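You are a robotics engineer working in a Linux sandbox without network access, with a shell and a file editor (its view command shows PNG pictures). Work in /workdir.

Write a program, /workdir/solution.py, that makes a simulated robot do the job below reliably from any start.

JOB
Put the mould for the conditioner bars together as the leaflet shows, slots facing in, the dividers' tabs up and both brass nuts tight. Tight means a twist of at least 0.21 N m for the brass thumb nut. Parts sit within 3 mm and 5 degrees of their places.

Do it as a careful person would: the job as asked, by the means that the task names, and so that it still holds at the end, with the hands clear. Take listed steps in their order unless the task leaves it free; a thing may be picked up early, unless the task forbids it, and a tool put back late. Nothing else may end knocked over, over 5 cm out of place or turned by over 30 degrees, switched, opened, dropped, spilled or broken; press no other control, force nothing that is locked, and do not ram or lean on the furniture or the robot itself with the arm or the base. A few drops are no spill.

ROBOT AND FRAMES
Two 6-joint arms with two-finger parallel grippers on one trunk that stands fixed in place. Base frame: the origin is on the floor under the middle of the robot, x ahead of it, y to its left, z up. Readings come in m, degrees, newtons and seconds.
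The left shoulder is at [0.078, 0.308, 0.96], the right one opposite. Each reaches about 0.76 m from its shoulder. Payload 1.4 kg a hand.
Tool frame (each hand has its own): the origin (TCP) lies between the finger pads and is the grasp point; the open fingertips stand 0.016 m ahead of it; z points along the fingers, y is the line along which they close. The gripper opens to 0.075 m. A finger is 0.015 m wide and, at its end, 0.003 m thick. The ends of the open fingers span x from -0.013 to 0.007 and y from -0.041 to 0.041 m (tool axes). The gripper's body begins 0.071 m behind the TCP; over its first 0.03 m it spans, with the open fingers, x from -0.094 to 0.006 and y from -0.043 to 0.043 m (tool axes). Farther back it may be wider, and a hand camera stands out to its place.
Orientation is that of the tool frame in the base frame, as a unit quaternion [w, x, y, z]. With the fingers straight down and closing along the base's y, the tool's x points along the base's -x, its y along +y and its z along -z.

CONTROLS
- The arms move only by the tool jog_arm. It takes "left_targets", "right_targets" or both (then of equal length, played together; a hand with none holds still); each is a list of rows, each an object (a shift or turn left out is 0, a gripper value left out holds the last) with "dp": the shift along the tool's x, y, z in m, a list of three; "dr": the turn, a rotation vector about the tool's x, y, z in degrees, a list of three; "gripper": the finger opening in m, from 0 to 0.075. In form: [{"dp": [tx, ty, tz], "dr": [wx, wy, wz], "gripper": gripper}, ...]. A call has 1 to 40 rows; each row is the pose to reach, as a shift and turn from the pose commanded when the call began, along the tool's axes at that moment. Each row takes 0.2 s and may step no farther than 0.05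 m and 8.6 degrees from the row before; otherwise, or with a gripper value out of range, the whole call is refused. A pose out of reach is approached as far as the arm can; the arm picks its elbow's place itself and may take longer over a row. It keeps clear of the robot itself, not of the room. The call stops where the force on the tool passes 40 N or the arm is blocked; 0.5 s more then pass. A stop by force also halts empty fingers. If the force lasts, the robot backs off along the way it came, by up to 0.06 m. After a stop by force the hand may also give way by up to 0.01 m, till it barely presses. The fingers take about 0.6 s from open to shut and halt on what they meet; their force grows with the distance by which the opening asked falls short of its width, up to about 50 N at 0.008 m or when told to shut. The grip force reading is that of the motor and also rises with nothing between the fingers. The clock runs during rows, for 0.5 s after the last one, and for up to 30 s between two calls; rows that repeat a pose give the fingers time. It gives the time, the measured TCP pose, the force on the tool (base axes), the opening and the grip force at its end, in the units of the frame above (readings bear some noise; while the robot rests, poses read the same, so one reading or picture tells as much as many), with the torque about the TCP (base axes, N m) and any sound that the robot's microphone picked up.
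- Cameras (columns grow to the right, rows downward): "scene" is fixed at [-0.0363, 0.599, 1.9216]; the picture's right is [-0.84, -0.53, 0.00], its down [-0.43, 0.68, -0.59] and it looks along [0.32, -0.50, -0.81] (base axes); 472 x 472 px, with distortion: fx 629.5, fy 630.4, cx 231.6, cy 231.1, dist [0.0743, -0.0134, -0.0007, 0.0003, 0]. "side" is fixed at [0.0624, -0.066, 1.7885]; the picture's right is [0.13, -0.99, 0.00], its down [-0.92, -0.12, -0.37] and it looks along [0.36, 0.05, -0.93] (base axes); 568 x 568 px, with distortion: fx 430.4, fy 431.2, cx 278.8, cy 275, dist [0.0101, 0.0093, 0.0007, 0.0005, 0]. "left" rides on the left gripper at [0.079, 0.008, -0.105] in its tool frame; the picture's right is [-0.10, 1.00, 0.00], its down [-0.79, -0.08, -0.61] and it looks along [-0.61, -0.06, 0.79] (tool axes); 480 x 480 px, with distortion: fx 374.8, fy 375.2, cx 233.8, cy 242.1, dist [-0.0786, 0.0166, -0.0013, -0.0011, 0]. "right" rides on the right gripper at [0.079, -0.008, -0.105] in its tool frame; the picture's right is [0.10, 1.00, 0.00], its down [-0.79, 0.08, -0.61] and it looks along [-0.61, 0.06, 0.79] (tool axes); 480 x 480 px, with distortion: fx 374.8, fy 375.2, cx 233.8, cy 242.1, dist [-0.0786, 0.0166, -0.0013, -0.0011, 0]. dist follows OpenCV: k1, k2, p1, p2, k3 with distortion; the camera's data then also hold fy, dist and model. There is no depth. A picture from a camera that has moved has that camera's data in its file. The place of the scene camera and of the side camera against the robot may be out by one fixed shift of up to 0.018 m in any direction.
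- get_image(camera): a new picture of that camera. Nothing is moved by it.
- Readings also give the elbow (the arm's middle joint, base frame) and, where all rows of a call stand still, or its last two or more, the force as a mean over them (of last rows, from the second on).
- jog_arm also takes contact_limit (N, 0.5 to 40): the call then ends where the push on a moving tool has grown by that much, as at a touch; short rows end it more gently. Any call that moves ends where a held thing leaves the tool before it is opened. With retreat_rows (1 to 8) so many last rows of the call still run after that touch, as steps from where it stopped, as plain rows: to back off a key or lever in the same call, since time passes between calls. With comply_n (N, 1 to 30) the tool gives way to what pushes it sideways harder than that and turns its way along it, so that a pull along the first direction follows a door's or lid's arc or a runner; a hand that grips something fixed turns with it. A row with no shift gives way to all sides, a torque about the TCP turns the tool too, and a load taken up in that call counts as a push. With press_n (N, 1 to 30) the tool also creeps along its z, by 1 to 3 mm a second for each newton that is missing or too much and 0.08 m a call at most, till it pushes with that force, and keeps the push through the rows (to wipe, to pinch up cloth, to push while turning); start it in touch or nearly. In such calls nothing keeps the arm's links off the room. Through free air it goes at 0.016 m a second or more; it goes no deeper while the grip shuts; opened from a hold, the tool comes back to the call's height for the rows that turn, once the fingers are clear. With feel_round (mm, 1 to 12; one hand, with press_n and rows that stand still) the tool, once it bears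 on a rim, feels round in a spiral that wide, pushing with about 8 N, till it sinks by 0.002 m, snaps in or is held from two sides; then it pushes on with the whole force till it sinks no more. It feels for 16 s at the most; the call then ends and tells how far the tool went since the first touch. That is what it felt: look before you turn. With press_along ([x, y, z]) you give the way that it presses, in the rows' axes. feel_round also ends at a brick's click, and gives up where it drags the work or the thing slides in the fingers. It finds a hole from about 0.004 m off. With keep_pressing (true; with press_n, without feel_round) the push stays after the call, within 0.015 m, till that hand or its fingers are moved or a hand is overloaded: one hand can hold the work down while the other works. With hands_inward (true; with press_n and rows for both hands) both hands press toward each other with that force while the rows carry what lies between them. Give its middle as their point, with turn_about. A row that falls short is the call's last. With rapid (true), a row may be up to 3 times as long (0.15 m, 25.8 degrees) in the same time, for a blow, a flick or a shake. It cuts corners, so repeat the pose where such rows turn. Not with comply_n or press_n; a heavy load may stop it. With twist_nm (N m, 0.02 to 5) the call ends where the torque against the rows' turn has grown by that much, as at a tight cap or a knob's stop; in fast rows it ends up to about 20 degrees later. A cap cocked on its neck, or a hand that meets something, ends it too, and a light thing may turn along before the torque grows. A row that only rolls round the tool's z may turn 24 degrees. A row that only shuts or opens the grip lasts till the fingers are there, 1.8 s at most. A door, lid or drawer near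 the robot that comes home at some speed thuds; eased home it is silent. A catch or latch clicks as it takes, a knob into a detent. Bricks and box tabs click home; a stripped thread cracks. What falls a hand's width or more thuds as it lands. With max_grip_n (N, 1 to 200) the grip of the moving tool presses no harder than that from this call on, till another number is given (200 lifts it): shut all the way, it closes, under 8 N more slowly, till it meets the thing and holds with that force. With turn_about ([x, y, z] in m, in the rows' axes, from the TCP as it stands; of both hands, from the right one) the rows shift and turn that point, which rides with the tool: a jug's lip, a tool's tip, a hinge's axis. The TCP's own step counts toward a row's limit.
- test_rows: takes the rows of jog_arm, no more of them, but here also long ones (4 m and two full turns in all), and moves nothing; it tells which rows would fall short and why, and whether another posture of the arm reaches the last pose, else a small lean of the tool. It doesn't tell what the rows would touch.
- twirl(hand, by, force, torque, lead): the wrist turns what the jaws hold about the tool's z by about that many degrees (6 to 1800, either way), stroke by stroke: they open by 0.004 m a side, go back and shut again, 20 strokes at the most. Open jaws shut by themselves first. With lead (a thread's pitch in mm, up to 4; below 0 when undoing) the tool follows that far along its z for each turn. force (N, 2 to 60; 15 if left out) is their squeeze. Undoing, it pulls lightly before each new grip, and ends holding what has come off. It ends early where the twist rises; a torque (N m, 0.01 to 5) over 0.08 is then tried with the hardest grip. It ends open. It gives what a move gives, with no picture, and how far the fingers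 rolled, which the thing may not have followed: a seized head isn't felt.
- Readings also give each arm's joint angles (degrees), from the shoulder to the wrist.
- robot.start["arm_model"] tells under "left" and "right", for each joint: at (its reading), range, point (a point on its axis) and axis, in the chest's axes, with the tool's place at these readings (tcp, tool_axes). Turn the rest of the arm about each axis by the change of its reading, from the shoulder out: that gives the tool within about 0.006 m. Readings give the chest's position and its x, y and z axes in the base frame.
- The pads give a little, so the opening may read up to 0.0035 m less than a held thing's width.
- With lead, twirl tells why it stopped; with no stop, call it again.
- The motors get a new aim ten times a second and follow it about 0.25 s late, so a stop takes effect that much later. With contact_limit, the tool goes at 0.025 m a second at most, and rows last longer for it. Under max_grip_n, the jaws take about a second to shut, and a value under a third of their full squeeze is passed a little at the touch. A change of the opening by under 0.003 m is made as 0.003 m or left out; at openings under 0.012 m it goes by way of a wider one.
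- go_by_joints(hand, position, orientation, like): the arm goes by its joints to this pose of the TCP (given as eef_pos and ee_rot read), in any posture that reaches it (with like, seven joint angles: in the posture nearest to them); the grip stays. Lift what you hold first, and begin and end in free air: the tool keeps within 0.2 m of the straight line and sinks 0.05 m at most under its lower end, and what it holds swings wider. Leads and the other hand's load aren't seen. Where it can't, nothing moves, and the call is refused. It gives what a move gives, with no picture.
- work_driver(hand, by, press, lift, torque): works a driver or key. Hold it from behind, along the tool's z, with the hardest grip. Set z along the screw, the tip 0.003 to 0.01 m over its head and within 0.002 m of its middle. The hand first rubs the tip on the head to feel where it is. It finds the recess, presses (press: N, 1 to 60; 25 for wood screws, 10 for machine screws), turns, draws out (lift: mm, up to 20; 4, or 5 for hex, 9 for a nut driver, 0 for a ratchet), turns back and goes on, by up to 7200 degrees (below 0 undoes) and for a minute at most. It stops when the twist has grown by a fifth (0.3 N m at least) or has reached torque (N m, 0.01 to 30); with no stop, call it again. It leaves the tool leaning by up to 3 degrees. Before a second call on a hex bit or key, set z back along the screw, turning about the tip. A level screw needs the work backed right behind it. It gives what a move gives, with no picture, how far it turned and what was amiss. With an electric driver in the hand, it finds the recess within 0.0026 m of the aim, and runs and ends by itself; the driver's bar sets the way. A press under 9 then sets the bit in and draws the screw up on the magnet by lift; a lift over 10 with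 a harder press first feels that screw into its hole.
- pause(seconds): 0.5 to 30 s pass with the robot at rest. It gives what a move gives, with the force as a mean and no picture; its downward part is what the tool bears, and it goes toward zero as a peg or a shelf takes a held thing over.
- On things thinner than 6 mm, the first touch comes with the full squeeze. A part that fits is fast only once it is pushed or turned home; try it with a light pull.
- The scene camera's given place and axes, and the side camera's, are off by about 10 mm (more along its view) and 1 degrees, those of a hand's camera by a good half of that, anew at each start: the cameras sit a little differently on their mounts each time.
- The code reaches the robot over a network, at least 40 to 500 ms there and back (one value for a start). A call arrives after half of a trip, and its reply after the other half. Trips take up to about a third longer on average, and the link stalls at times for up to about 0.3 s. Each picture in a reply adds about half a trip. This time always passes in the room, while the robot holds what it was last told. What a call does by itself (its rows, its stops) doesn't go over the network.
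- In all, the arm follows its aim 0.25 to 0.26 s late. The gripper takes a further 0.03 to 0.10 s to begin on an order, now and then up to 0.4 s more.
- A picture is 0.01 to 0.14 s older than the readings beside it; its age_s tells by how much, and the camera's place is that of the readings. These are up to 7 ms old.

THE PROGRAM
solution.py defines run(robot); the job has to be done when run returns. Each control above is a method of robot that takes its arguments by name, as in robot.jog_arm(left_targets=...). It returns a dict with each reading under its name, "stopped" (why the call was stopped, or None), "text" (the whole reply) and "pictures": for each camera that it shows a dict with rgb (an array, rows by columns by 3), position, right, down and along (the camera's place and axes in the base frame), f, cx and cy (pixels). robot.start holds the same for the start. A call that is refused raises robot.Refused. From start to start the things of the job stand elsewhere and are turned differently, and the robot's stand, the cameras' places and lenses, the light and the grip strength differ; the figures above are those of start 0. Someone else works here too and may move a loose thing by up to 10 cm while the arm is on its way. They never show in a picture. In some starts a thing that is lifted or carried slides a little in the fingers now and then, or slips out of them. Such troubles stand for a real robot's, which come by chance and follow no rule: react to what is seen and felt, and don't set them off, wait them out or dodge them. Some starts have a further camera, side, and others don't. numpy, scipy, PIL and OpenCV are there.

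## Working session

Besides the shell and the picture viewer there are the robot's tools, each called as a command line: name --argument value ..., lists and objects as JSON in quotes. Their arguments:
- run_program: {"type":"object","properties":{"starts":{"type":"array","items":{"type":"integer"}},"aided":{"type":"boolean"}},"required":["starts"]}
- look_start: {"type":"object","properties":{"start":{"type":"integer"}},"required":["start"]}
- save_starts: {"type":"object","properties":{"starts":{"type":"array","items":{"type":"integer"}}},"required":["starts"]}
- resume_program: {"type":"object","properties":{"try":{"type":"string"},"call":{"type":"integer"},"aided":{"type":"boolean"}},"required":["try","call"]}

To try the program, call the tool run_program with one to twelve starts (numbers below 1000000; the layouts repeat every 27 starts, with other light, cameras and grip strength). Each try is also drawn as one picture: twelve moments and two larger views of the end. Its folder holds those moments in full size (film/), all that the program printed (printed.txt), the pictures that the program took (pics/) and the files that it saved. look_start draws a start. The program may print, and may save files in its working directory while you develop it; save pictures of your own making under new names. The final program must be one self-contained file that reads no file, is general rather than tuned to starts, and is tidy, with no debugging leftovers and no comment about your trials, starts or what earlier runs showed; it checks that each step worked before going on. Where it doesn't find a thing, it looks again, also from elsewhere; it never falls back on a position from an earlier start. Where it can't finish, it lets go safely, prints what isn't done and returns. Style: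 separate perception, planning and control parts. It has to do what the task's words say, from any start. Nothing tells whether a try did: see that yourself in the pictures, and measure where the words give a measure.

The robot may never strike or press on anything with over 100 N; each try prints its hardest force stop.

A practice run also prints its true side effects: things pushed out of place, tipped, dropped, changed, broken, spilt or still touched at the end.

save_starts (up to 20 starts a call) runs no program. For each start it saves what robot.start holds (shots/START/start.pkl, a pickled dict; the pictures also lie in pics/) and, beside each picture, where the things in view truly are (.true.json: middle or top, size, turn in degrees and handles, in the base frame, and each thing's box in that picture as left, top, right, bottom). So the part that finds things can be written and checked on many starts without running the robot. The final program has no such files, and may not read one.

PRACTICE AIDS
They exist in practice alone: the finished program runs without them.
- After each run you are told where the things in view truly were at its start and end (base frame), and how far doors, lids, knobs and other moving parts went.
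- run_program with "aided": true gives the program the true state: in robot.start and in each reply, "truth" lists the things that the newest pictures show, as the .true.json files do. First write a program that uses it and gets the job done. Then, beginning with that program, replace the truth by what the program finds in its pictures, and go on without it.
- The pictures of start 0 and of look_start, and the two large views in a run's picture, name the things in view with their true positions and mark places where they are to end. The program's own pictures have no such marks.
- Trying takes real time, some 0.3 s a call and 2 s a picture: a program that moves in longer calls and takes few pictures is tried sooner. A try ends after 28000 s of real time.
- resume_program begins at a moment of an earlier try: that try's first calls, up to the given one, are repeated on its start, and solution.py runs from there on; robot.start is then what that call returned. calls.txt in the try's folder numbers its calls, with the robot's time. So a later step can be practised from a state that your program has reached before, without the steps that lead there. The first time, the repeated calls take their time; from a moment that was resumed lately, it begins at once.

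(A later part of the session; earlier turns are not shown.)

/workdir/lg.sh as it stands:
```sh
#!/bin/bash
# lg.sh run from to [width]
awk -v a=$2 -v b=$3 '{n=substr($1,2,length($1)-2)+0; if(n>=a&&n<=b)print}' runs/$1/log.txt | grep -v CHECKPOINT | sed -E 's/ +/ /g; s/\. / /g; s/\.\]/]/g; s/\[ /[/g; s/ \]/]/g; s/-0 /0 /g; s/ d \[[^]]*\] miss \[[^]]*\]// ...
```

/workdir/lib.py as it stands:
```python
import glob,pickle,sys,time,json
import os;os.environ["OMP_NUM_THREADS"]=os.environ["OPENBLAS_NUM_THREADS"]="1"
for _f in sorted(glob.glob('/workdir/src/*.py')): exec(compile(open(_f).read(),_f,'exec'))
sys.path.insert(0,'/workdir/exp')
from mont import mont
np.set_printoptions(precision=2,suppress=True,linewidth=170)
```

```bash
cd /workdir && cat src/h_arm.py src/i_cell.py
```

```text
# ======================================================================================
# Control: one soft arm
# ======================================================================================

FRICTION = np.array([0.42, 1.3, 0.85, 0.85, 0.85, 0.85]) * DEG
SAG = np.array([0.08, 0.1, 0.35, 0, 0, 0]) * DEG
# How far each joint may miss a small step; the shoulder and the elbow stick and slip.
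COARSENESS = np.array([0.08, 0.4, 0.5, 0.12, 0.12, 0.12]) * DEG
STIFFNESS = np.array([80.0, 80, 80, 10, 10, 10])    # N m per radian
WEIGHTS = {SIDE: 1.4, WALL: 0.3, DIVIDER: 0.1, BAR: 0.6, NUT: 0.45}    # N
SHOULDER, ROLL = 1, 5


class Trouble(Exception):
    """A step can't go on as planned."""


class Lost(Trouble):
    """A part isn't where it was thought to be."""

    def __init__(self, body, how="isn't where it was"):
        super().__init__(f"the {body.shape.name} {how}")
        self.body = body


class Arm:
    """Moves an arm along joint paths. Each joint is led by the angle that its friction holds
    back, which is learnt from where the moves end.

    Joint angles given to its methods are true ones, as the estimate has them.
    """

    def __init__(self, robot, hand, estimate):
        self.robot, self.hand, self.estimate = robot, hand, estimate
        self.state = estimate.arms[hand]
        self.kinematics, self.nominal = self.state.kinematics, self.state.nominal
        self.lead = np.stack([-SAG, FRICTION], 1)
        self.lead_doubt = np.array([np.diag([f, 0.3 * f]) ** 2 for f in FRICTION])
        self.grip = WIDE_OPEN
        self.load, self.grasp = None, None      # the part that it carries, and how it took it
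        self.read(robot.start)
        self.command, self.anchored = self.reading.copy(), False

    # ---- readings

    def read(self, reply):
        """Takes in a reply; the tool's place is read more finely than the joints."""
        joints = np.delete(reply[f"{self.hand}_joint angles"], 2) * DEG
        tool, axes, points = self.nominal.chain(joints)
        lever = np.cross(axes, tool[:3, 3] - points)
        miss = np.array(reply[f"{self.hand}_eef_pos"]) - tool[:3, 3]
        self.reading = joints + lever @ np.linalg.solve(lever.T @ lever + 0.01 * np.eye(3), miss)
        self.estimate.note_joints(self.hand, self.reading)
        self.state.opening = reply[f"{self.hand}_grip_width"]
        self.reply = reply

    @property
    def joints(self):
        state = self.state
        return state.joints + self.estimate.joint_errors(self.hand, state.joints, state.lag, state.noise)

    @property
    def tool(self):
        return self.estimate.tool(self.hand)

    def picture(self):
        shot = self.robot.get_image(camera=self.hand)["pictures"][self.hand]
        return self.estimate.add_picture(self.hand, shot)

    # ---- commands

    def rows(self, commands):
        """jog_arm's rows that lead from the standing command through joint commands."""
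        relative = inverse(self.nominal.tool(self.command)) @ self.nominal.tool(commands)
        return [{"dp": frame[:3, 3].tolist(), "dr": (rotvec(frame) / DEG).tolist(),
                 "gripper": float(self.grip)} for frame in relative]

    def call(self, control, **arguments):
        try:
            self.read(getattr(self.robot, control)(**arguments))
        except self.robot.Refused as refusal:
            raise Trouble(f"a move was refused: {refusal}") from refusal

    def send(self, commands, **options):
        """Plays joint commands, one to a row; steps too long for a row are divided."""
        steps, last = [], self.command
        for command in np.clip(commands, JOINT_LOW - 8 * DEG * (np.arange(6) == 2), JOINT_HIGH):
            twist = twist_between(*self.nominal.tool(np.array([last, command])))
            count = int(max(length(twist[:3]) / 0.045, length(twist[3:]) / (8.4 * DEG))) + 1
            steps += list(np.linspace(last, command, count + 1)[1:])
            last = command
        for start in range(0, len(steps), 40):
            part = np.array(steps[start:start + 40])
            self.call("jog_arm", **{f"{self.hand}_targets": self.rows(part)}, **options)
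            self.command = part[-1]
            stopped = self.reply["stopped"] or "out of reach" in self.reply["text"]
            if stopped:
                self.lose_command()
                self.call("pause", seconds=1.0)
            if self.load and self.state.opening < 0.4 * self.grasp.width:
                raise Lost(self.load, "slipped out of the fingers")
            if stopped:
                raise Trouble(f"the {self.hand} arm was stopped")

    def lose_command(self):
        """After a stop, the standing command is only known to lie near the readings."""
        self.command, self.anchored = self.reading.copy(), False

    def anchor(self):
        """Makes the standing command known exactly; the hand must be in free air."""
        if self.anchored:
            return
        command = np.clip(self.reading + self.offset(self.reading), JOINT_LOW, JOINT_HIGH)
        tool = self.nominal.tool(command)
        self.call("go_by_joints", hand=self.hand, position=tool[:3, 3].tolist(),
                  orientation=np.roll(Rotation.from_matrix(tool[:3, :3]).as_quat(), 1).tolist(),
                  like=np.insert(command / DEG, 2, 0).tolist())
        self.command, self.anchored = command, True

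    def offset(self, readings, force=0 * Z):
        """What a command must add to hold the arm and its load, and to push with a force."""
        tool, axes, points = self.nominal.chain(readings)
        torques = np.cross(axes, tool[..., None, :3, 3] - points) @ force
        if self.load:
            centre = carry(tool @ self.load.frame, self.load.shape.centre[None])
            torques += np.cross(axes, centre - points)[..., 2] * WEIGHTS[self.load.shape]
        return self.lead[:, 0] + torques / STIFFNESS

    def as_read(self, path):
        """The readings at which the arm truly has these joint angles."""
        state = self.state
        steps = np.diff(np.vstack([self.joints, path]), axis=0)
        out, lag = [], state.lag
        for joints, step in zip(path, steps):
            lag = np.clip(lag - step / PLAY, -1, 1)
            reading = joints - self.estimate.values[state.offsets]
            out.append(joints - self.estimate.joint_errors(self.hand, reading, lag, state.noise))
        return np.array(out)

    def paced(self, goals, pace):
        """Readings along a path, at most pace metres apart, and closer at a long path's ends."""
        goals = np.vstack([self.state.joints, goals])
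        tools = self.nominal.tool(goals)
        turn = length(rotvec(tools[1:, :3, :3] @ np.swapaxes(tools[:-1, :3, :3], 1, 2)))
        steps = np.maximum(length(np.diff(tools[:, :3, 3], axis=0)), 0.3 * turn)
        travelled = np.r_[0, np.cumsum(steps + 1e-9)]
        count = int(travelled[-1] / pace) + 1
        marks = np.arange(count + 1.0)
        if count > 3:
            marks = np.sort(np.r_[marks, 0.4, count - 0.4])
        return np.array([np.interp(marks / count * travelled[-1], travelled, column)
                         for column in goals.T]).T

    def follow(self, path, pace=0.035, free=True, wait=2, extra=0.0, force=0 * Z, ease=True,
               grip=None, **options):
        """Moves along a joint path, pushing with a force, and then eases the joints' drive.

        A move that may end in a touch isn't free, and teaches nothing about friction.
        extra adds to the lead of the joints that move. With grip, the fingers move first.
        """
        goals = self.paced(self.as_read(path), pace)
        drives = [np.zeros(6)]
        for step in np.diff(goals, axis=0):
            drives.append(np.clip(drives[-1] + step / (0.04 * DEG), -1, 1))
        commands = list(goals + self.offset(goals, force) + (self.lead[:, 1] + extra) * drives)[1:]
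        for waypoint in goals[2:-2]:
            self.estimate.note_joints(self.hand, waypoint)
        self.grip = self.grip if grip is None else grip
        self.send(np.array([self.command] * (grip is not None) + commands + commands[-1:] * wait
                           + [goals[-1] + self.offset(goals[-1])] * ease), **options)
        if free and self.anchored:
            self.learn(commands[-1], drives[-1], (self.reading - goals[0]) * drives[-1] > 0.15 * DEG)

    def relax(self):
        """Takes the strain out of the joints, where they are."""
        self.follow(self.joints[None], free=False, wait=0, ease=False)

    def learn(self, command, drive, moved):
        """Updates each moved joint's lead from how far it stayed behind its command."""
        misses = command - self.reading - self.offset(self.reading) - drive * self.lead[:, 1]
        for j in np.flatnonzero(moved & (abs(drive) == 1)):
            row = np.array([1, drive[j]])
            doubt = self.lead_doubt[j] + np.diag([0.04, 0.02]) ** 2 * DEG ** 2
            gain = doubt @ row / (row @ doubt @ row + (0.25 * FRICTION[j]) ** 2)
            self.lead[j] += gain * np.clip(misses[j], -2 * FRICTION[j], 2 * FRICTION[j])
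            self.lead_doubt[j] = doubt - np.outer(gain, row @ doubt)

    def glide(self, tool, pace=0.012, **options):
        """Moves the tool along a straight line."""
        path = self.kinematics.solve(straight(self.tool, tool))
        if (self.kinematics.room(path) < min(self.kinematics.room(self.joints), 0) - 3 * DEG).any():
            raise Trouble("a place is out of reach")
        self.follow(path, pace, **options)

    def lift(self, height, **options):
        """Raises the tool by a height, or as far as it will go."""
        paths = [raised(self.kinematics, self.tool, share * height) for share in (1, 0.7, 0.4, 0)]
        self.follow(next(path for path in paths if path is not None), 0.018, free=False, **options)

    def back_off(self, distance=APPROACH, **options):
        """Draws the tool back along its own axis, or else upward."""
        tool = backed_off(self.tool, distance)
        if self.kinematics.room(self.kinematics.solve(tool)) > -2 * DEG:
            self.glide(tool, free=False, **options)
        else:
            self.lift(distance, **options)

    def twist(self):
        """The torque, beyond the wrist's friction, with which the hand turns clockwise."""
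        strain = STIFFNESS[ROLL] * self.kinematics.sign * (self.command - self.reading)[ROLL]
        felt = self.reply[f"{self.hand}_moment"][2]
        return (strain + felt) / 2 - 0.8 * STIFFNESS[ROLL] * self.lead[ROLL, 1]

    def correction(self, joints, miss, point, weights):
        """The change of the fewest and finest joints that takes back a weighted miss.

        miss is the twist about a point that is wanted at these joint angles.
        """
        _, axes, points = self.kinematics.chain(joints)
        design = weights @ np.vstack([np.cross(axes, point - points).T, axes.T])
        best, best_cost = np.zeros(6), length(weights @ miss) ** 2
        for moving in list(itertools.product((False, True), repeat=6))[1:]:
            columns = design * moving
            change = np.linalg.solve(columns.T @ columns + np.eye(6) / (4 * DEG) ** 2,
                                     columns.T @ weights @ miss)
            cost = (length(weights @ miss - design @ change) ** 2 + ((columns * COARSENESS) ** 2).sum()
                    + (change ** 2).sum() / (4 * DEG) ** 2)
            if cost < best_cost:
                best, best_cost = change, cost
        return best

    def settle(self, aim, weights, tries=6):
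        """Nudges the joints until a weighted miss is under 1; gives its last size.

        aim gives the joint angles, the twist wanted there and the point that it is about.
        """
        extra = np.zeros(6)
        for attempt in range(tries + 1):
            joints, miss, point = aim()
            change = self.correction(joints, miss, point, weights)
            if length(weights @ miss) < 1 or attempt == tries or not change.any():
                return length(weights @ miss)
            before = self.reading
            self.follow((self.joints + change)[None], wait=1, extra=extra)
            short = abs(change) - (self.reading - before) * np.sign(change)
            extra = np.where(short > 0.5 * abs(change), extra + np.minimum(short, 0.4 * FRICTION), 0)

    def settle_at(self, tool, weights, tries=4):
        return self.settle(lambda: (self.joints, twist_between(self.tool, tool), self.tool[:3, 3]),
                           weights, tries)

    def set_grip(self, opening, **options):
        """Moves only the fingers."""
        self.grip = opening
        self.send(self.command[None], **options)
# ======================================================================================
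# Control: moving about the table and looking at it
# ======================================================================================

# How far things may have moved unseen: on the table, in the fingers, the base, and parts on it.
NUDGE = spread((1.5, 1.5, 0.3), (0.3, 0.3, 1))
SLIDE = spread((2.5, 0.3, 2.5), (0.6, 4, 0.6))
CREEP = spread((0.8, 0.8, 0.02), (0.01, 0.01, 0.3))
RATTLE = spread((0.3, 0.15, 0.02), (0.3, 0.02, 0.05))


class Cell:
    """The robot at its table: what it knows, and how it moves and looks about."""

    def __init__(self, robot):
        self.estimate = Estimate()
        self.arms = {hand: Arm(robot, hand, self.estimate) for hand in HANDS}
        self.finder = Finder(self.estimate)
        self.base = None
        self.backdrop = np.full(MAP.shape[1], 0.6)
        self.table = np.zeros(MAP.shape, bool)
        self.last_seen = {}     # for each shape that has gone missing, where that was

    # ---- what is where

    def bodies(self, shape):
        return [body for body in self.estimate.bodies if body.shape is shape]

    def seated(self, shape):
        return [body for body in self.bodies(shape) if body.seat is not None]

    def loose(self, shape):
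        return [body for body in self.bodies(shape) if body.seat is None]

    def missing(self, shape):
        return len(SEATS[shape]) - len(self.bodies(shape))

    def free_seats(self, shape):
        return np.array([seat for seat in SEATS[shape] if all(
            length(body.seat[:3, 3] - seat[:3, 3]) > 1 * MM for body in self.seated(shape))])

    def placed(self, without=None, hand=None):
        """The shapes with their poses: those on the table but one, and a hand with its load."""
        return [(shape, self.estimate.where(body)) for body in self.estimate.bodies
                for shape in [body.shape] * (body is not without) + [HOLDER] * body.in_holder
                if body.parent not in HANDS or body.parent == hand
                ] + (self.estimate.hand_shapes(hand) if hand else [])

    def obstacles(self, without=None, hand=None):
        return Obstacles(self.finder.boards, self.backdrop, self.placed(without, hand))

    def centre(self, body):
        return carry(self.estimate.where(body), body.shape.centre[None])[0]

    def lose(self, body):
        """Notes that a part has to be looked for."""
        self.last_seen[body.shape] = self.centre(body)
        for arm in self.arms.values():
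            if arm.load is body:
                arm.load = None
        if body is not self.base and body in self.estimate.bodies:
            self.estimate.forget(body)

    # ---- moving

    def outline(self, arm, grip=None):
        """Points all over a hand and what it holds, in the tool frame."""
        points = hand_points(arm.state.eye, max(grip or 0, arm.state.opening), coarse=True)
        if arm.load is None:
            return points
        return np.vstack([points, carry(arm.load.frame, thin_out(arm.load.shape.points, 8 * MM))])

    def travel(self, arm, joints, grip=None):
        """Takes a hand to a posture, clear of everything."""
        if not arm.anchored:
            self.come_clear(arm)
        path = plan_way(arm.kinematics, self.obstacles(hand=other(arm.hand)), self.outline(arm, grip),
                        arm.joints, joints)
        if path is None:
            raise Trouble("there is no clear way")
        arm.follow(path, grip=grip)

    def come_clear(self, arm):
        """Brings a hand into free air, from wherever a trouble has left it."""
        if arm.load is None and arm.grip == 0:
            arm.set_grip(min(arm.state.opening + 0.012, WIDE_OPEN))
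        obstacles, points = self.obstacles(), self.outline(arm)
        heights = np.arange(0, 0.1, 0.02)
        gaps = obstacles.clearance(shifted(arm.tool, np.outer(heights, Z)), points)
        if gaps[0] < 20 * MM:
            arm.lift(heights[gaps.clip(max=20 * MM).argmax()])
        arm.anchor()

    def park(self, arm):
        goal = polar_posture(arm.kinematics, *PARKING)
        if abs(arm.joints - goal).max() > 20 * DEG:
            self.travel(arm, goal)

    def use(self, hand):
        """Gives an arm, with the other one out of its way."""
        self.park(self.arms[other(hand)])
        return self.arms[hand]

    # ---- looking

    def sight(self, picture, body, doubt=None):
        """Fits a part that may have moved by a covariance, or failing that by more, to a picture.

        Tells whether the picture shows it.
        """
        saved = self.estimate.snapshot()
        for scale, least in ((1, 0), (25, 0.6))[:1 if doubt is None else 2]:
            if doubt is not None:
                self.estimate.loosen(body, scale * doubt)
            fit = self.estimate.fit(picture, body, attempts=3 if scale == 1 else 6)
            if convincing(fit) and fit.edges > least:
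                self.estimate.accept(picture, body, fit)
                return True
            self.estimate.restore(saved)
        return False

    def sight_mould(self, picture):
        """Fits the base and the larger parts on it to a picture; tells whether any of them shows."""
        seen = self.sight(picture, self.base, CREEP)
        self.estimate.loosen(self.base, CREEP * (not seen))
        for part in self.seated(SIDE) + self.seated(BAR):
            self.estimate.loosen(part, RATTLE)
            seen |= self.sight(picture, part)
        return seen

    def look_round(self, point, count):
        """Yields pictures of a point from directions far apart, taken with an empty hand."""
        hand = min(HANDS, key=lambda hand: length(point - self.arms[hand].kinematics.origin)
                   + (self.arms[hand].load is not None))
        arm = self.use(hand)
        joints, tools, sights = view_postures(arm.kinematics, arm.state.eye, point, (0.22, 0.29, 0.38))
        points = self.outline(arm, WIDE_OPEN)
        fine = ((self.obstacles().clearance(tools, points) >= 24 * MM)
                & (carry(tools, points)[..., 2].min(1) > PARTS_TOP + 15 * MM) & (tools[:, 2, 2] < -0.5))
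        costs = np.where(fine, 12 * length((tools @ arm.state.eye)[:, :3, 3] - point), np.inf)
        costs += RANDOM.uniform(0, 0.3, len(costs))
        for _ in range(count * fine.any()):
            best = (costs + 0.6 * length(joints - arm.joints)).argmin()
            self.travel(arm, joints[best], grip=None if arm.load else WIDE_OPEN)
            yield arm.picture()
            costs += 5 * np.exp(-(length(sights - sights[best]) / 0.4) ** 2)

    def sweep(self, jitter=0.0):
        """Pictures of the whole table, taken with each empty hand from high postures."""
        pictures = []
        for hand in HANDS:
            arm = self.use(hand)
            if arm.load is None:
                self.come_clear(arm)
                self.park(arm)
                for index, posture in enumerate(SURVEY):
                    posture = posture + jitter * RANDOM.uniform(-1, 0, 5) * (12, 0.03, 0, 0, 20)
                    arm.follow(swept(arm.joints, polar_posture(arm.kinematics, *posture)),
                               grip=None if index else WIDE_OPEN)
                    pictures.append(arm.picture())
                    if index in (0, 1, 4, 8):
                        self.check_fingers(pictures[-1])
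        return pictures

    def check_fingers(self, picture):
        """Finds a camera's true mount from how it shows the open fingers."""
        fit = self.estimate.fit_fingers(picture)
        if fit and fit.edges > 0.7:
            self.estimate.accept(picture, None, fit)

    def survey(self):
        """Finds the base, the boards and the parts; looks again for those that are missing."""
        for _ in range(2):
            pictures = self.sweep(jitter=self.estimate.taken > 0)
            if self.base is None:
                self.base = self.finder.find_base(pictures)
                if self.base is None:
                    raise Trouble("the base wasn't found")
                self.finder.map_boards(pictures)
            self.take_stock(pictures)
            if not any(map(self.missing, SEATS)):
                break

    def take_stock(self, pictures):
        """Enters the missing parts that pictures show."""
        for shape in SEATS:
            self.finder.find(shape, pictures, self.missing(shape))
        self.backdrop = np.maximum(self.backdrop, backdrop_line(self.finder.boards, self.placed()))
        if not self.table.any():
            self.table = table_top(self.finder.boards, self.backdrop, self.estimate.where(self.base))

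    def search(self, shape):
        """Looks for a missing part where it was last seen or, without such a place, everywhere."""
        if shape in self.last_seen:
            self.take_stock(list(self.look_round(np.r_[self.last_seen.pop(shape)[:2], BOARD_Z], 4)))
        if self.missing(shape):
            self.take_stock(self.sweep(jitter=1))

    def find_base(self):
        """Finds the base again if it has moved."""
        if BASE not in self.last_seen:
            return
        pictures = list(self.look_round(self.centre(self.base), 3))
        if not (len(self.finder.refine(self.base, pictures)) > 1
                or self.finder.find_again(self.base, pictures)
                or self.finder.find_again(self.base, self.sweep(jitter=1))):
            raise Trouble("the base wasn't found")
        del self.last_seen[BASE]
```

```bash
cd /workdir && cat src/f_paths.py && ./lg.sh 020_start7 50 70 200; ./lg.sh 020_start2 60 92 200
```

```text
# ======================================================================================
# Planning: free space, paths and viewpoints
# ======================================================================================

def thin_out(points, cell):
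    """One of the points in each cube of a lattice."""
    return points[np.unique(np.floor(points / cell), axis=0, return_index=True)[1]]


WIDE_OPEN = 0.075
BEAM_TOP = 0.93     # of the beam that bears the arms, along the near edge of the maps
PARTS_TOP = BOARD_Z + DIVIDER.high[2]
FINGER_POINTS = [np.vstack([finger.corners, thin_out(finger.points, 4 * MM),
                            thin_out(finger.skin, 9 * MM)]) for finger in FINGERS]


def hand_points(eye, opening, coarse=False):
    """Points all over a gripper with its wrist and camera, in the tool frame."""
    stalk = np.linspace((0, 0, -0.12), eye[:3, 3] - 0.02 * Z, 8)
    body = np.vstack([PALM.corners, PALM.skin, WRIST.corners, WRIST.skin, stalk,
                      carry(eye, CAMERA.corners), carry(eye, CAMERA.skin)])
    fingers = [points + s * opening / 2 * Y for points, s in zip(FINGER_POINTS, (-1, 1))]
    if coarse:
        return np.vstack([thin_out(body, 45 * MM)] + [points[:20] for points in fingers]
                         + [thin_out(points, 18 * MM) for points in fingers])
    return np.vstack([body] + fingers)


class Obstacles:
    """The table's contents as height maps, for telling how clear of them points are."""

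    GRID = Grid(2 * MM)
    MARGINS = np.array([0, 2, 4, 8, 14, 24]) * MM

    def __init__(self, boards, backdrop, placed):
        grid = self.GRID
        on_board = cv2.dilate(boards.astype(np.uint8), np.ones((3, 3)))[MAP.index(grid.points)]
        self.ground = np.where(on_board, BOARD_Z, TABLE_Z)
        behind = grid.points[..., 0] - backdrop[MAP.index(grid.points[0])[1]]
        heights = np.where(behind > 0, TABLE_Z + 0.03 + 3 * behind, 0).astype(np.float32)
        heights[0, abs(grid.points[0, :, 1]) < 0.38] = BEAM_TOP
        solids = [carry(frame, solid.corners) for shape, frame in placed for solid in shape.solids]
        self.things = np.zeros(grid.shape, np.float32)
        for corners in sorted(solids, key=lambda corners: corners[:, 2].max()):
            grid.fill(self.things, corners, float(corners[:, 2].max()))
        heights = np.maximum(heights, self.things)
        sizes = 2 * np.rint(self.MARGINS / grid.cell).astype(int) + 1
        self.grown = np.stack([cv2.dilate(heights, cv2.getStructuringElement(cv2.MORPH_ELLIPSE, (k, k)))
                               for k in sizes], -1)

    def clearance(self, frames, points, floor_weight=1.0):
        """For each frame, about how far its points stay from everything; 24 mm at most.

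        The distance to the table or a board counts floor_weight times, or not at all for 0.
        """
        out = []
        for start in range(0, len(frames), 200):
            world = carry(frames[start:start + 200], points).astype(np.float32)
            cells = self.GRID.index(world)
            gaps = (world[..., 2:] - self.grown[cells]).min(1)
            floor = floor_weight * (world[..., 2] - self.ground[cells]).min(1) if floor_weight else 1
            out.append(np.minimum(np.minimum(gaps, self.MARGINS).max(1), floor))
        return np.concatenate(out + [[]])


def backdrop_line(boards, placed):
    """For each column of the map, the x from which on nothing is known to be free.

    The leaflet and whatever else stands behind the work lies beyond this line.
    """
    covered = boards.astype(np.uint8)
    for shape, frame in placed:
        MAP.fill(covered, carry(frame, shape.corners), 1)
    farthest = (covered * MAP.points[..., 0]).max(0).astype(np.float32)
    return np.maximum(cv2.dilate(farthest[None], np.ones((1, 61)))[0] + 0.045, 0.6)


def table_top(boards, backdrop, base):
    """Mask of where the table is known to be, from what rests on it."""
    resting_points = np.vstack([MAP.points[boards], carry(base, BASE.corners)[:, :2]])
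    low, high = resting_points.min(0), resting_points.max(0)
    x, y = MAP.points[..., 0], MAP.points[..., 1]
    return boards | (x > low[0] + 5 * MM) & (x < backdrop) & (y > low[1]) & (y < high[1])


def straight(start, end, step=8 * MM):
    """Tool poses along a straight line, without the first."""
    twist = twist_between(start, end)
    count = int(max(length(twist[:3]) / step, length(twist[3:]) / (2.5 * DEG))) + 1
    return np.array([twisted(start, twist * k / count) for k in range(1, count + 1)])


def swept(start, end, step=2.5 * DEG):
    """Joint angles along a straight line in joint space, without the first."""
    return np.linspace(start, end, int(abs(end - start).max() / step) + 2)[1:]


def raised(kinematics, tool, height):
    """Joint angles on the way up by a height, drawn in toward the shoulder where need be."""
    inward = unit((kinematics.origin - tool[:3, 3]) * (1, 1, 0))
    path = [kinematics.solve(tool)]
    for lift in np.linspace(0, height, int(height / 0.01) + 1)[1:]:
        options = kinematics.solve(shifted(tool, lift * Z + np.outer(np.linspace(0, 0.1, 51), inward)))
        fine = kinematics.room(options) > min(kinematics.room(path[0]), 4 * DEG) - 1e-3
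        if not fine.any():
            return None
        path.append(options[fine.argmax()])


def plan_path(kinematics, obstacles, points, start, goal):
    """The lowest way up, across and down between two postures that keeps the points clear.

    A long way passes over the height of the loose parts, too, since they may have been moved.
    Gives the clearance on the way across, and the path.
    """
    tools = kinematics.tool(np.array([start, goal]))
    distance = length(tools[1, :2, 3] - tools[0, :2, 3])
    wanted = 14 * MM if distance > 0.03 else min(14 * MM, *obstacles.clearance(tools, points))
    ends = []
    for tool in tools:
        lifts = [raised(kinematics, tool, height) for height in (0, 0.02, 0.04, 0.07, 0.1, 0.13, 0.17)]
        ends.append([lift for lift in lifts if lift is not None])
    best, best_clearance = None, -np.inf
    for up, down in sorted(itertools.product(*ends), key=lambda pair: len(pair[0]) + len(pair[1])):
        across = swept(up[-1], down[-1])
        tools = kinematics.tool(across)
        clearance = obstacles.clearance(tools, points).min()
        if distance > 0.1:
            clearance = min(clearance, max(carry(tools, points)[..., 2].min() - PARTS_TOP, 5 * MM))
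        if clearance > best_clearance:
            best, best_clearance = np.vstack([up[1:], across, down[::-1][1:]]), clearance
        if clearance > wanted - 0.1 * MM:
            break
    return best_clearance, best


def plan_way(kinematics, obstacles, points, start, goal):
    """A clear path between two postures, if need be by way of a high one; None without one."""
    clearance, path = plan_path(kinematics, obstacles, points, start, goal)
    if clearance > 3 * MM:
        return path
    slew, roll = (start + goal)[[0, 5]] / 2 / DEG
    for radius, height, tilt in ((0.42, 0.98, 20), (0.34, 0.97, 0), (0.5, 1.02, 45)):
        via = polar_posture(kinematics, slew, radius, height, tilt, roll)
        legs = [plan_path(kinematics, obstacles, points, *ends) for ends in ((start, via), (via, goal))]
        if min(legs[0][0], legs[1][0]) > clearance:
            clearance, path = min(legs[0][0], legs[1][0]), np.vstack([legs[0][1], legs[1][1]])
    return path if clearance > 0 else None


def view_postures(kinematics, eye, target, distances, elevations=(88, 72, 56, 42)):
    """Postures whose camera has a point in the open part of its picture.

    Gives the joint angles, the tool poses and the directions of sight.
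    """
    tilt = turns(0, 17 * DEG)
    distance, elevation, azimuth, roll = np.array(list(itertools.product(
        distances, elevations, range(0, 360, 30), range(0, 360, 20)))).T
    sight = turns(2, azimuth * DEG) @ turns(1, (90 + elevation) * DEG)
    cameras = pose(target - distance[:, None] * sight[..., 2], sight @ turns(2, roll * DEG) @ tilt.T)
    tools = cameras @ inverse(eye)
    joints = kinematics.solve(tools)
    fine = kinematics.room(joints) > 5 * DEG
    return joints[fine], tools[fine], sight[fine, :, 2]


def polar_posture(kinematics, slew, radius, height, tilt, roll):
    """Joint angles that put the tool at a place around its shoulder; angles in degrees."""
    bearing = turns(2, kinematics.sign * slew * DEG)
    rotation = (bearing @ turns(1, -tilt * DEG) @ np.diag([-1.0, 1, -1])
                @ turns(2, kinematics.sign * roll * DEG))
    return kinematics.solve(pose(kinematics.origin * (1, 1, 0) + bearing @ X * radius + height * Z,
                                 rotation))


PARKING = (-40, 0.30, 0.96, 0, -30)
SURVEY = [(-24, 0.31, 0.95, 0, 0), (-22, 0.44, 0.94, 8, 0), (-24, 0.57, 0.94, 30, -95),
          (16, 0.57, 0.94, 26, -80), (4, 0.46, 0.94, 10, 10), (-2, 0.57, 0.94, 28, 90),
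          (42, 0.58, 0.94, 30, 95), (52, 0.44, 0.93, 3, 70), (36, 0.45, 0.94, 10, 0),
          (44, 0.33, 0.95, 0, 10), (26, 0.30, 0.92, 12, -20), (5, 0.30, 0.95, 0, 0)]
[51] follow r [-0.9 -1.2 -1.3] [-0.1 0.5 -0] F [-0.7, 0.0, -1.0] w 0.075
[52] STOCK base [611 -108 787] yaw 27 tilt 0 est-true [0.3 0.5 -0.3] yaw 0.6 tilt 0/0
[52] STOCK side [650 166 776] yaw -101 tilt 0 est-true [-1 2.4 0.6] yaw 0.4 tilt 0/0
[52] STOCK side [708 185 774] yaw 91 tilt 0 est-true [0 1.7 -1] yaw 0.4 tilt 0/0
[52] STOCK end wall [690 -437 772] yaw 174 tilt 0 est-true [2.6 -1.9 0.6] yaw 0.2 tilt 0/0
[52] STOCK end wall [697 -367 771] yaw 174 tilt 0 est-true [2 -0.9 0.3] yaw 0.4 tilt 0/0
[52] STOCK divider [536 -512 784] yaw 174 tilt 0 est-true [2.6 -3.2 1.5] yaw 0.2 tilt 0/0
[52] STOCK divider [541 -462 784] yaw 174 tilt 0 est-true [1.7 -2.2 1.1] yaw 0.4 tilt 0/0
[52] STOCK divider [556 -312 784] yaw 174 tilt 0 est-true [1 -2.1 0.5] yaw 0.4 tilt 0/0
[52] STOCK divider [551 -362 784] yaw 174 tilt 0 est-true [0.8 -2.1 0.8] yaw 0.3 tilt 0/0
[52] STOCK divider [546 -412 784] yaw 174 tilt 0 est-true [1.8 -2.1 1] yaw 0.3 tilt 0/0
[52] STOCK clamp bar [447 282 755] yaw 2 tilt 4 est-true [-3.6 1.3 0.6] yaw -0.1 tilt 4/5
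[52] STOCK clamp bar [561 305 753] yaw 115 tilt 5 est-true [-1.9 2.5 -0.7] yaw 0.1 tilt 5/5
[52] STOCK nut [527 161 757] yaw 1 tilt 1 est-true [-0.9 1.8 -0.6] yaw 63.6 tilt 1/0
[52] STOCK nut [753 118 750] yaw -2 tilt 1 est-true [5.1 -0.5 -7.9] yaw -52.0 tilt 1/0
[52] PICK t=94 side left c[12 0 42] tilt 46 lean -46 open 60 at [650 167 748]
[53] follow r [-0.7 1.1 1.4] [0 0.1 0.4] F [0.0, 0.2, -0.3] w 0.075
[54] follow l [-2.6 -2.4 -0.8] [0.2 0.4 -0.6] F [-0.2, -0.7, -0.4] w 0.0599
[55] sight side True n233 e0.94 col0.98 con0.66 s2.0 shift [1.2 0.2 1.6] [-0.5 -0.6 0.2] est-true [-1 3 0.6] yaw 0.6 tilt 0/0
[56] follow l [0.2 0.3 -0.1] [0.1 0 0] F [1.1, -0.5, -0.3] w 0.0599
[56] settle [3.3 3.1 2] [-0.6 -0.9 0.7] -> [0 -0.3 -0] [-0.3 -0.2 0.1] 0.2
[57] follow l [-0.3 -0.7 2.2] [0.1 -0.2 -0.1] F [-0.4, -0.7, -1.1] w 0.0599
[58] follow l [0.6 -0.3 1] [0.1 -0.3 -0] F [-0.1, -0.3, -1.0] w 0.0599
[58] settle [0.3 0.7 -2.2] [-0.1 0.2 0.1] -> [-0.2 0.2 -1.4] [0.5 -0.1 0.6] 0.9
[59] grip 0.0 -> 0.0302 3.6 moved [0.5 0.3 1] [0.1 -0.2 0.2]
[60] REPLY jog_arm time_s: 142.5 | left_eef_pos: [0.6452, 0.1511, 0.8051] | left_ee_rot: [0.32, 0.701, 0.582, 0.261] | left_contact_force: [-0.4, 0.0, -0.2] | left_mean force: [-0.15, 0.18, 0.46] | le
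[62] follow l [0.1 0.9 -2.3] [-0.2 0.2 -0] F [1.1, 0.0, -1.3] w 0.0594
[62] TROUBLE in pick the left arm was stopped
[62] RESULT 1 side 46 FAIL the left arm was stopped
[62] COME_CLEAR t=147 left
[63] COME_CLEAR t=148 right
[63] PRINT MB 293 calls 63 sim 148 real 355 robot 151
[60] follow r [-1.2 1.3 -0.2] [0 0.2 0.2] F [0.8, 0.5, 0.6] w 0.0092
[61] follow r [-1.8 -2.7 -5.1] [-0.7 0.8 0] F [0.2, 0.8, -0.5] w 0.0092
[62] follow r [-1.7 -1 -0.7] [-0.1 0.5 0.1] F [-1.4, -1.7, -1.2] w 0.0092
[62] settle [1.2 -1.3 -17.8] [0 -0.2 -0.2] -> [1 0.6 2.9] [0.6 -1.1 0.4] 0.8
[63] follow r [2.3 2 6.1] [0.1 -0.3 0.2] F [-0.1, -0.2, 0.2] w 0.0092
[64] follow r [-0.1 0.4 0.2] [0 0 0] F [-0.5, -1.6, -0.5] w 0.0092
[65] follow r [2.2 2 1.1] [0.2 0 -0] F [0.4, 0.8, -0.4] w 0.0343
[66] sight end wall True n 88 e1.00 col0.99 con0.97 s1.9 shift [0.7 0.5 2.6] [0.3 0 0.3] est-true [-3.7 0.7 0.3] yaw 0.4 tilt 0/0
[66] PICK t=160 side left c[-12 0 42] tilt 47 lean 46 open 60 at [575 228 749]
[67] follow r [1 -0.7 2.6] [-0.4 -0.6 0] F [-1.4, 0.6, -0.7] w 0.0343
[68] follow l [-1.1 -0.2 -1.1] [0 0.7 -0] F [0.5, -0.7, 0.1] w 0.06
[69] sight side True n231 e0.96 col0.99 con0.68 s2.0 shift [-1.2 -1 2.6] [-0.4 0 -0.1] est-true [0 1.9 1.7] yaw -0.5 tilt 0/0
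[70] follow l [-1.3 0.2 -1.8] [0.1 0.5 0.2] F [-0.9, -0.8, 0.2] w 0.06
[71] follow l [0.8 -0.2 1] [0 -0.3 -0.1] F [0.1, -0.2, -1.0] w 0.06
[71] settle [-0.4 -0.4 3] [-0.3 -0.6 -0.2] -> [-2.3 0.6 0.5] [-0.1 0.2 -0] 0.7
[72] follow l [-3 -0.7 0.4] [0.1 0 0.1] F [-0.3, -0.7, -0.3] w 0.06
[73] follow l [0.5 -0.9 1] [-0.3 -0.2 -0] F [0.6, 0.0, -0.7] w 0.06
[74] follow l [0.5 -0.5 1] [-0.2 -0.2 -0.2] F [1.0, -0.8, -0.4] w 0.06
[74] settle [3 0.7 -0.4] [-0.1 0 -0.1] -> [0.1 0.4 -1.5] [-0.8 0.5 -1.1] 1.0
[75] REPLY jog_arm time_s: 182.6 | left_eef_pos: [0.5736, 0.2396, 0.804] | left_ee_rot: [0.23, -0.628, 0.656, -0.351] | left_contact_force: [-0.1, 0.3, 0.8] | left_mean force: [-0.22, 0.02, 0.31] | le
[77] follow l [2.3 -1.3 1.7] [0.1 -0.6 -0.2] F [0.7, 0.4, 0.0] w 0.0597
[77] TROUBLE in pick the left arm was stopped
[77] RESULT 3 side 46 FAIL the left arm was stopped
[77] COME_CLEAR t=188 left
[78] COME_CLEAR t=188 right
[78] PICK t=188 side left c[-12 0 42] tilt 38 lean 38 open 56 at [687 88 748]
[79] follow l [-0.5 -4.9 1.7] [-0.2 0 -0.5] F [1.6, -1.0, -1.0] w 0.0568
[80] sight side True n231 e0.93 col0.98 con0.66 s1.3 shift [-0.4 0.5 1.2] [-0.3 0.1 0.1] est-true [0.6 2.2 0.8] yaw 0.2 tilt 0/0
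[81] follow l [1.4 0.3 0.8] [-0.2 -0.3 0.1] F [1.5, -0.9, -0.4] w 0.0568
[81] settle [0 5.3 -0.8] [-0.1 0.1 0.5] -> [-1.7 -0.2 -0.5] [0 0.1 -0.1] 0.8
[82] follow l [0.4 -1.1 5.9] [-0.1 -0.4 -0.3] F [-3.8, 0.4, 0.9] w 0.0568
[83] follow l [1 -0.7 1.2] [-0.3 -0.3 0.1] F [-0.6, 1.0, 0.2] w 0.0568
[84] follow l [1.1 0.1 0.9] [-0.1 -0.3 0] F [0.6, -0.4, -0.9] w 0.0568
[85] follow l [-0.1 0.3 -0.1] [0 0.1 0] F [1.6, -0.8, -1.1] w 0.0568
[85] settle [-0.4 1.1 -5.9] [0.1 0.4 0.3] -> [2.8 -1.1 -3.4] [-0.1 -0.6 -0.2] 2.3
[86] grip 0.0 -> 0.0205 1.6 moved [0.9 -0.6 1.1] [-0.2 -0.3 -0.1]
[87] REPLY jog_arm time_s: 204.6 | left_eef_pos: [0.6831, 0.1004, 0.8051] | left_ee_rot: [-0.23, 0.71, -0.623, 0.236] | left_contact_force: [1.5, -1.0, 0.4] | left_mean force: [1.5, -0.56, -0.08] | le
[89] follow l [0.4 1 -4.4] [0.3 0.2 0.2] F [3.9, -1.9, -0.4] w 0.0565
[89] TROUBLE in pick the left arm was stopped
[89] RESULT 1 side 38 FAIL the left arm was stopped
[89] COME_CLEAR t=209 left
[90] COME_CLEAR t=210 right
[90] PRINT MB 290 calls 90 sim 210 real 409 robot 213
```

```bash
cd /workdir && cat mock.py && cat t30.py && cat t7.py | head -40; tail -30 v/mock/3.txt | cut -c1-160
```

```text
# dry run without physics or pictures: the estimate is the truth. usage: mock.py <ckpt or 008-start> ...
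from sv import *
import lib,types
G=vars(lib);exec(compile(open('/workdir/exp/harness.py').read(),'harness','exec'),G);globals().update({k:v for k,v in G.items() if k not in('__name__','print')})
class Mock:
    class Refused(Exception): pass
    def __init__(s,q):
        s.q=q;s.c={h:q[h].copy() for h in HANDS};s.w=dict(left=.075,right=.075);s.t=0;s.K={h:Kinematics(h) for h in HANDS};s.width=0;s.job=None;s.fast=False;s.hits={};s.start=s.reply()
    def reply(s):
        o=dict(stopped=None,text='time_s',time_s=s.t)
        for h in HANDS:o.update({h+'_joint angles':np.insert(s.q[h]/DEG,2,0),h+'_eef_pos':s.K[h].tool(s.q[h])[:3,3],h+'_grip_width':s.w[h],h+'_moment':[0,0,0],h+'_contact_force':[0,0,0],h+'_grip_force':0})
        return o
    def pause(s,seconds): s.t+=seconds;return s.reply()
    def go_by_joints(s,hand,position,orientation,like): s.c[hand]=np.delete(like,2)*DEG;s.t+=1;return s.reply()
    def jog_arm(s,**k):
        h='left' if 'left_targets' in k else 'right';K=s.K[h];T0=K.tool(s.c[h]);last=T0;arm=s.job.cell.arms[h];rows=k[h+'_targets'];assert 0<len(rows)<=40
        for r in rows:
            T=T0@pose(r['dp'],rot(np.array(r['dr'])*DEG));d=twist_between(last,T);assert length(d[:3])<.05 and length(d[3:])<8.6*DEG and 0<=r['gripper']<=.075;last=T
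            c=K.solve(T)
            if K.room(c)<-9*DEG: log('MOCK out of reach',c/DEG)
            s.c[h]=c;e=c-s.q[h]-arm.offset(c);f=arm.lead[:,1]*0+FRICTION
            q=s.q[h]+np.sign(e)*(abs(e)-f).clip(0);s.t+=.2
            if s.contact is not None:
                # forces are taken up by what is touched
                q=s.q[h]+np.sign(e-s.contact)*(abs(e-s.contact)-f).clip(0)
            if not(s.fast and K.tool(q)[2,3]>K.tool(s.q[h])[2,3]+1e-3): s.q[h]=q
            s.w[h]=r['gripper'] if r['gripper']>0 else s.w[h] if arm.load else s.width
            s.check(h,arm)
        s.t+=.8;return s.reply()
    contact=None
    def check(s,h,arm):
        cell=s.job.cell;E=cell.estimate;st=arm.state;T=arm.kinematics.tool(s.q[h]+E.joint_errors(h,s.q[h],st.lag,st.noise))
        P=carry(T,hand_points(st.eye,s.w[h],True));L=carry(T@arm.load.frame,thin_out(arm.load.shape.points,.008)) if arm.load else P[:0]
        def hit(n,d):
            if d<-2.5*MM and d<s.hits.get((n,_ROBOT[0].n),0)-1e-3: s.hits[n,_ROBOT[0].n]=d;log('MOCK HIT',n,'%.1f'%(d/MM))
        for nm,Q in(('hand',P),('load',L)):
            if not len(Q): continue
            hit(nm+'/ground',(Q[:,2]-np.where(cell.finder.boards[MAP.index(Q)],BOARD_Z,TABLE_Z)).min()+1*MM)
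            for sh,F in cell.placed(arm.load or s.target,other(h)):
                l=carry(inverse(F),Q);l=l[length(l-sh.centre)<sh.radius]
                if len(l) and not(nm=='load' and sh is BASE and arm.load.shape in(BAR,NUT)):hit(nm+'/'+sh.name,sh.depth(l).min()+(1*MM if nm=='load' else 0))
    target=None
def patch(M):
    Arm.picture=lambda a:a.hand
    Cell.sight=lambda c,p,b,d=None:True
    Finder.refine=lambda f,b,p:p
    Cell.search=lambda c,s:(_ for _ in()).throw(Trouble('mock search'))
    Cell.survey=lambda c:None
    @after(Handling,'close_in')
    def _(old,s,arm,b,hold,f):
        M[0].width=hold.grasp.width-.5*MM;M[0].target=b if hold.lean or b.shape is BASE else None;return old(s,arm,b,hold,f)
    @after(Arm,'follow')
    def _(old,arm,path,*a,force=0*Z,**k):
        m=M[0];m.fast=force[2]>0
        if k.get('max_grip_n'):m.width=.027
        if force.any():m.contact=arm.offset(arm.reading,force)-arm.offset(arm.reading)
        try:return old(arm,path,*a,force=0*Z,**k) if not m.__setattr__('contact',None) else 0
        finally:m.fast=False
    n=[0]
    def twist(a): n[0]+=1;return .35*(n[0]%14==0)
    Arm.twist=twist
    @after(Screwing,'look')
    def _(old,s):
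        if n[0]%14==0 and n[0] and s.height<7*MM:s.nut.frame=s.nut.seat
        return True
    G['checkpoint']=lambda *a:None
def job_from(src,M):
    if src.isdigit():
        f=f'v/job{src}.pkl'
        if not os.path.exists(f):
            m=Mock({h:polar_posture(Kinematics(h),*PARKING) for h in HANDS});_ROBOT[0]=Logged(m);job=Job(_ROBOT[0]);c=job.cell
            E,P=load(int(src),c.estimate);c.base=c.finder.find_base(P);c.finder.map_boards(P);c.take_stock(P)
            for a in c.arms.values():a.read(m.start)
            with open(f,'wb') as o:G['_P'](o).dump(job)
        src=f
    _ROBOT[0]=Logged(types.SimpleNamespace(start={},Refused=Mock.Refused));job=G['_U'](open(src,'rb')).load()
    M[0]=m=Mock({h:a.reading.copy() for h,a in job.cell.arms.items()});m.job=job;_ROBOT[0].r=m
    for h,a in job.cell.arms.items():m.c[h]=a.command.copy();m.w[h]=a.state.opening
    return job
if __name__=='__main__':
    M=[None];os.makedirs('v/mock',exist_ok=True);_LOG[0]=open('/dev/null','w')
    for src in sys.argv[1:]: job_from(src,M)
    patch(M)
    for src in sys.argv[1:]:
        name=src.split('start')[-1].split('/')[0];_LOG[0]=open(f'v/mock/{name}.txt','w');job=job_from(src,M);t=time.time();stock(job.cell)
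        try:job.run()
        except Exception: import traceback;_print(traceback.format_exc()[-700:])
        txt=open(f'v/mock/{name}.txt').read()
        _print(name,'sim %.0f cpu %.0f'%(M[0].t,time.time()-t),{k:txt.count('] '+k+' ') for k in('DRAG','PICK','PUT_DOWN','HAND_OVER','TROUBLE','MOCK')},flush=True)
from mock import *;from mock import _LOG
_LOG[0]=open('/dev/null','w')
def why(job,b):
    c=job.cell;F=c.estimate.where(b);obs=c.obstacles(b);arms=c.estimate.arms
    H=taking_holds(arms,None,b.shape,F,GRASPS[b.shape]);out=[]
    for p,s in zip(*np.nonzero(np.isfinite(H.costs))):
        h=H.hold(p,s);st=arms[h.hand]
        Q=[np.vstack([carry(f,np.vstack([sh.skin,sh.corners])) for sh,f in hand_pieces(st.eye,h.opening)[i:j]]) for i,j in((0,2),(2,3),(3,4),(4,5))]
        cl=[obs.clearance(h.tool[None],q,3)[0]/MM for q in Q]
        out.append((min(cl),hs(h),(h.grasp.tool[:3,3]/MM).round(),np.round(cl,1),st.kinematics.room(st.kinematics.solve(h.tool))/DEG))
    print(b.shape.name,c.centre(b),len(out))
    for o in sorted(out,key=lambda o:-o[0])[:4]:print('   ',*o[1:])
if __name__=='__main__':
  for s,sh,test in(('3',NUT,lambda p:p[0]>.7),('17',NUT,lambda p:p[0]>.68)):
    job=job_from(s,[0]);print('start',s,[arm_str(job.estimate,h) for h in HANDS][sh is WALL])
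    for b in list(job.estimate.bodies):
        if sh is NUT and b.shape in(SIDE,BAR):job.estimate.forget(b)
    for b in job.cell.bodies(sh):
        if test(job.cell.centre(b)):
            why(job,b)
            r=job.route(NUT,b);r.add_regrasps(job.cell.table);H=taking_holds(job.estimate.arms,job.cell.obstacles(b),NUT,job.estimate.where(b),r.grasps)
            ok=np.flatnonzero(np.isfinite(H.costs.min(0)));print(ok,H.costs.min(0)[ok],r.remaining[ok],np.isfinite(r.resting.costs[:,ok]).sum(0))
from dev import *
ims=[]
for s in range(27):
    S=pickle.load(open(f'shots/{s}/start.pkl','rb'));sh=S['pictures']['scene']
    p=Picture(sh,'x',0,0,0,0,(0,0));C=pose(sh['position'],np.column_stack([sh['right'],sh['down'],sh['along']]))
    k=330;xs=np.arange(.92,.24,-1/k);ys=np.arange(.5,-.7,-1/k);G=np.stack(np.meshgrid(xs,ys,[.745],indexing='ij'),-1)[:,:,0]
    im=sample(p.rgb,p.project(carry(inverse(C),G)))[...,::-1];im=(255*(im/np.percentile(im,98)).clip(0,1)**.7).astype('u1').copy()
    px=lambda P:np.rint(np.c_[(.5-P[:,1])*k,(.92-P[:,0])*k]*16).astype(np.int32)
    for t in json.load(open(f'shots/{s}/pics/000_scene.true.json'))['things']:
        if t['name'] in NAMES:
            sp,F=truth_pose(t);cv2.polylines(im,[cv2.convexHull(px(carry(F,sp.corners)))],True,(0,0,255) if t['tilt']>20 else (255,0,0),1,cv2.LINE_AA,4)
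    for y in(.3,-.3):cv2.circle(im,tuple(px(np.array([[.06,y]]))[0]),int(.5*k*16),(0,160,0),1,cv2.LINE_AA,4)
    cv2.putText(im,str(s),(3,20),0,.7,(0,0,255),2);ims.append(im)
mont(ims,'v/a.png',4)
[854]    follow r d [-0.01  1.35 -2.21  5.68 -1.16 20.54] miss [ 0.01 -0.    0.   -0.   -0.    0.  ] [-0.   0.1  0. ] [ 0. -0.  0.] F [0, 0, 0] w 0.027
[855]    follow r d [   0.19   -0.45    0.73   -1.88  -26.25 -220.91] miss [-0.01 -0.    0.   -0.    0.   -0.  ] [ 0.  -0.1  0. ] [-0. -0. -0.] F [0, 0, 0] w 0.
[855]   settle [-0.   0.1 -0. ] [0. 0. 0.] -> [-0.   0.1 -0. ] [0. 0. 0.] 0.0
[856]    follow r d [  0.01  -2.61   4.47 -11.58   0.6   41.11] miss [-0.01 -0.    0.   -0.    0.   -0.  ] [ 0. -0.  0.] [-0. -0. -0.] F [0, 0, 0] w 0.027
[857]    follow r d [-0.05 -1.66  3.12 -8.34  6.61 40.  ] miss [ 0. -0.  0. -0.  0. -0.] [ 0. -0.  0.] [-0. -0. -0.] F [0, 0, 0] w 0.027
[858]    follow r d [  0.05   4.29  -7.59  19.93  -7.22 -81.1 ] miss [ 0. -0.  0. -0.  0. -0.] [0. 0. 0.] [-0. -0.  0.] F [0, 0, 0] w 0.046
[858]   settle [-0. -0. -0.] [ 0.  0. -0.] -> [-0. -0. -0.] [ 0.  0. -0.] 0.0
[859]    follow r d [ -0.    -2.61   4.47 -11.58   0.6   41.11] miss [ 0. -0.  0. -0.  0. -0.] [0. 0. 0.] [-0. -0.  0.] F [0, 0, 0] w 0.027
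[860]    follow r d [-0.06 -1.66  3.12 -8.34  6.61 40.  ] miss [ 0. -0.  0. -0.  0. -0.] [ 0. -0.  0.] [-0. -0. -0.] F [0, 0, 0] w 0.027
[861]    follow r d [-0.07 -0.24  0.47 -1.29  9.42 38.86] miss [ 0.   -0.06  0.03 -0.    0.    0.  ] [-0.1 -0.   0.2] [ 0. -0. -0.] F [0, 0, 0] w 0.027
[862]    follow r d [-0.06  1.27 -2.36  6.28  7.97 39.49] miss [ 0. -0.  0. -0.  0.  0.] [ 0. -0.  0.] [-0. -0. -0.] F [0, 0, 0] w 0.027
[863]    follow r d [-0.02  2.42 -4.26 11.14  2.78 40.91] miss [ 0.02 -0.    0.   -0.    0.01  0.  ] [-0.   0.1  0. ] [-0. -0.  0.] F [0, 0, 0] w 0.027
[864]    follow r d [-0.01  1.35 -2.21  5.68 -1.16 20.54] miss [ 0.01 -0.    0.   -0.   -0.    0.  ] [-0.   0.1  0. ] [ 0. -0.  0.] F [0, 0, 0] w 0.027
[865]    follow r d [   0.19   -0.45    0.73   -1.88  -26.25 -220.91] miss [-0.01 -0.    0.   -0.    0.   -0.  ] [ 0.  -0.1  0. ] [-0. -0. -0.] F [0, 0, 0] w 0.
[865]   settle [-0.   0.1 -0. ] [0. 0. 0.] -> [-0.   0.1 -0. ] [0. 0. 0.] 0.0
[866]    follow r d [  0.01  -2.61   4.47 -11.58   0.6   41.11] miss [-0.01 -0.    0.   -0.    0.   -0.  ] [ 0. -0.  0.] [-0. -0. -0.] F [0, 0, 0] w 0.027
[867]    follow r d [-0.05 -1.66  3.12 -8.34  6.61 40.  ] miss [ 0. -0.  0. -0.  0. -0.] [ 0. -0.  0.] [-0. -0. -0.] F [0, 0, 0] w 0.027
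[868]    follow r d [-0.07 -0.24  0.47 -1.29  9.42 38.86] miss [ 0.   -0.06  0.03 -0.    0.    0.  ] [-0.1 -0.   0.2] [ 0. -0. -0.] F [0, 0, 0] w 0.027
[869]    follow r d [-0.06  1.27 -2.36  6.28  7.97 39.49] miss [ 0. -0.  0. -0.  0.  0.] [ 0. -0.  0.] [-0. -0. -0.] F [0, 0, 0] w 0.027
[870]    follow r d [-0.02  2.42 -4.26 11.14  2.78 40.91] miss [ 0.02 -0.    0.   -0.    0.01  0.  ] [-0.   0.1  0. ] [-0. -0.  0.] F [0, 0, 0] w 0.027
[871]    follow r d [-0.01  1.35 -2.21  5.68 -1.16 20.54] miss [ 0.01 -0.    0.   -0.   -0.    0.  ] [-0.   0.1  0. ] [ 0. -0.  0.] F [0, 0, 0] w 0.027
[872]    follow r d [   0.19   -0.45    0.73   -1.88  -26.25 -220.91] miss [-0.01 -0.    0.   -0.    0.   -0.  ] [ 0.  -0.1  0. ] [-0. -0. -0.] F [0, 0, 0] w 0.
[872]   settle [-0.   0.1 -0. ] [0. 0. 0.] -> [-0.   0.1 -0. ] [0. 0. 0.] 0.0
[873]    follow r d [  0.01  -2.61   4.47 -11.58   0.6   41.11] miss [-0.01 -0.    0.   -0.    0.   -0.  ] [ 0. -0.  0.] [-0. -0. -0.] F [0, 0, 0] w 0.027
[874]    follow r d [-0.05 -1.66  3.12 -8.34  6.61 40.  ] miss [ 0. -0.  0. -0.  0. -0.] [ 0. -0.  0.] [-0. -0. -0.] F [0, 0, 0] w 0.027
[875]    follow r d [-0.67 -5.02 -2.36  7.45 -0.15 -0.66] miss [ 0.   -0.    0.   -0.   -0.04 -0.  ] [-0.   0.1  0. ] [ 0. -0.  0.] F [0, 0, 0] w 0.046
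[875] TROUBLE in tighten the nut doesn't come tight
[875] PRINT Trying again: the nut doesn't come tight.
[875] COME_CLEAR t=2726 left
[875] COME_CLEAR t=2726 right
```

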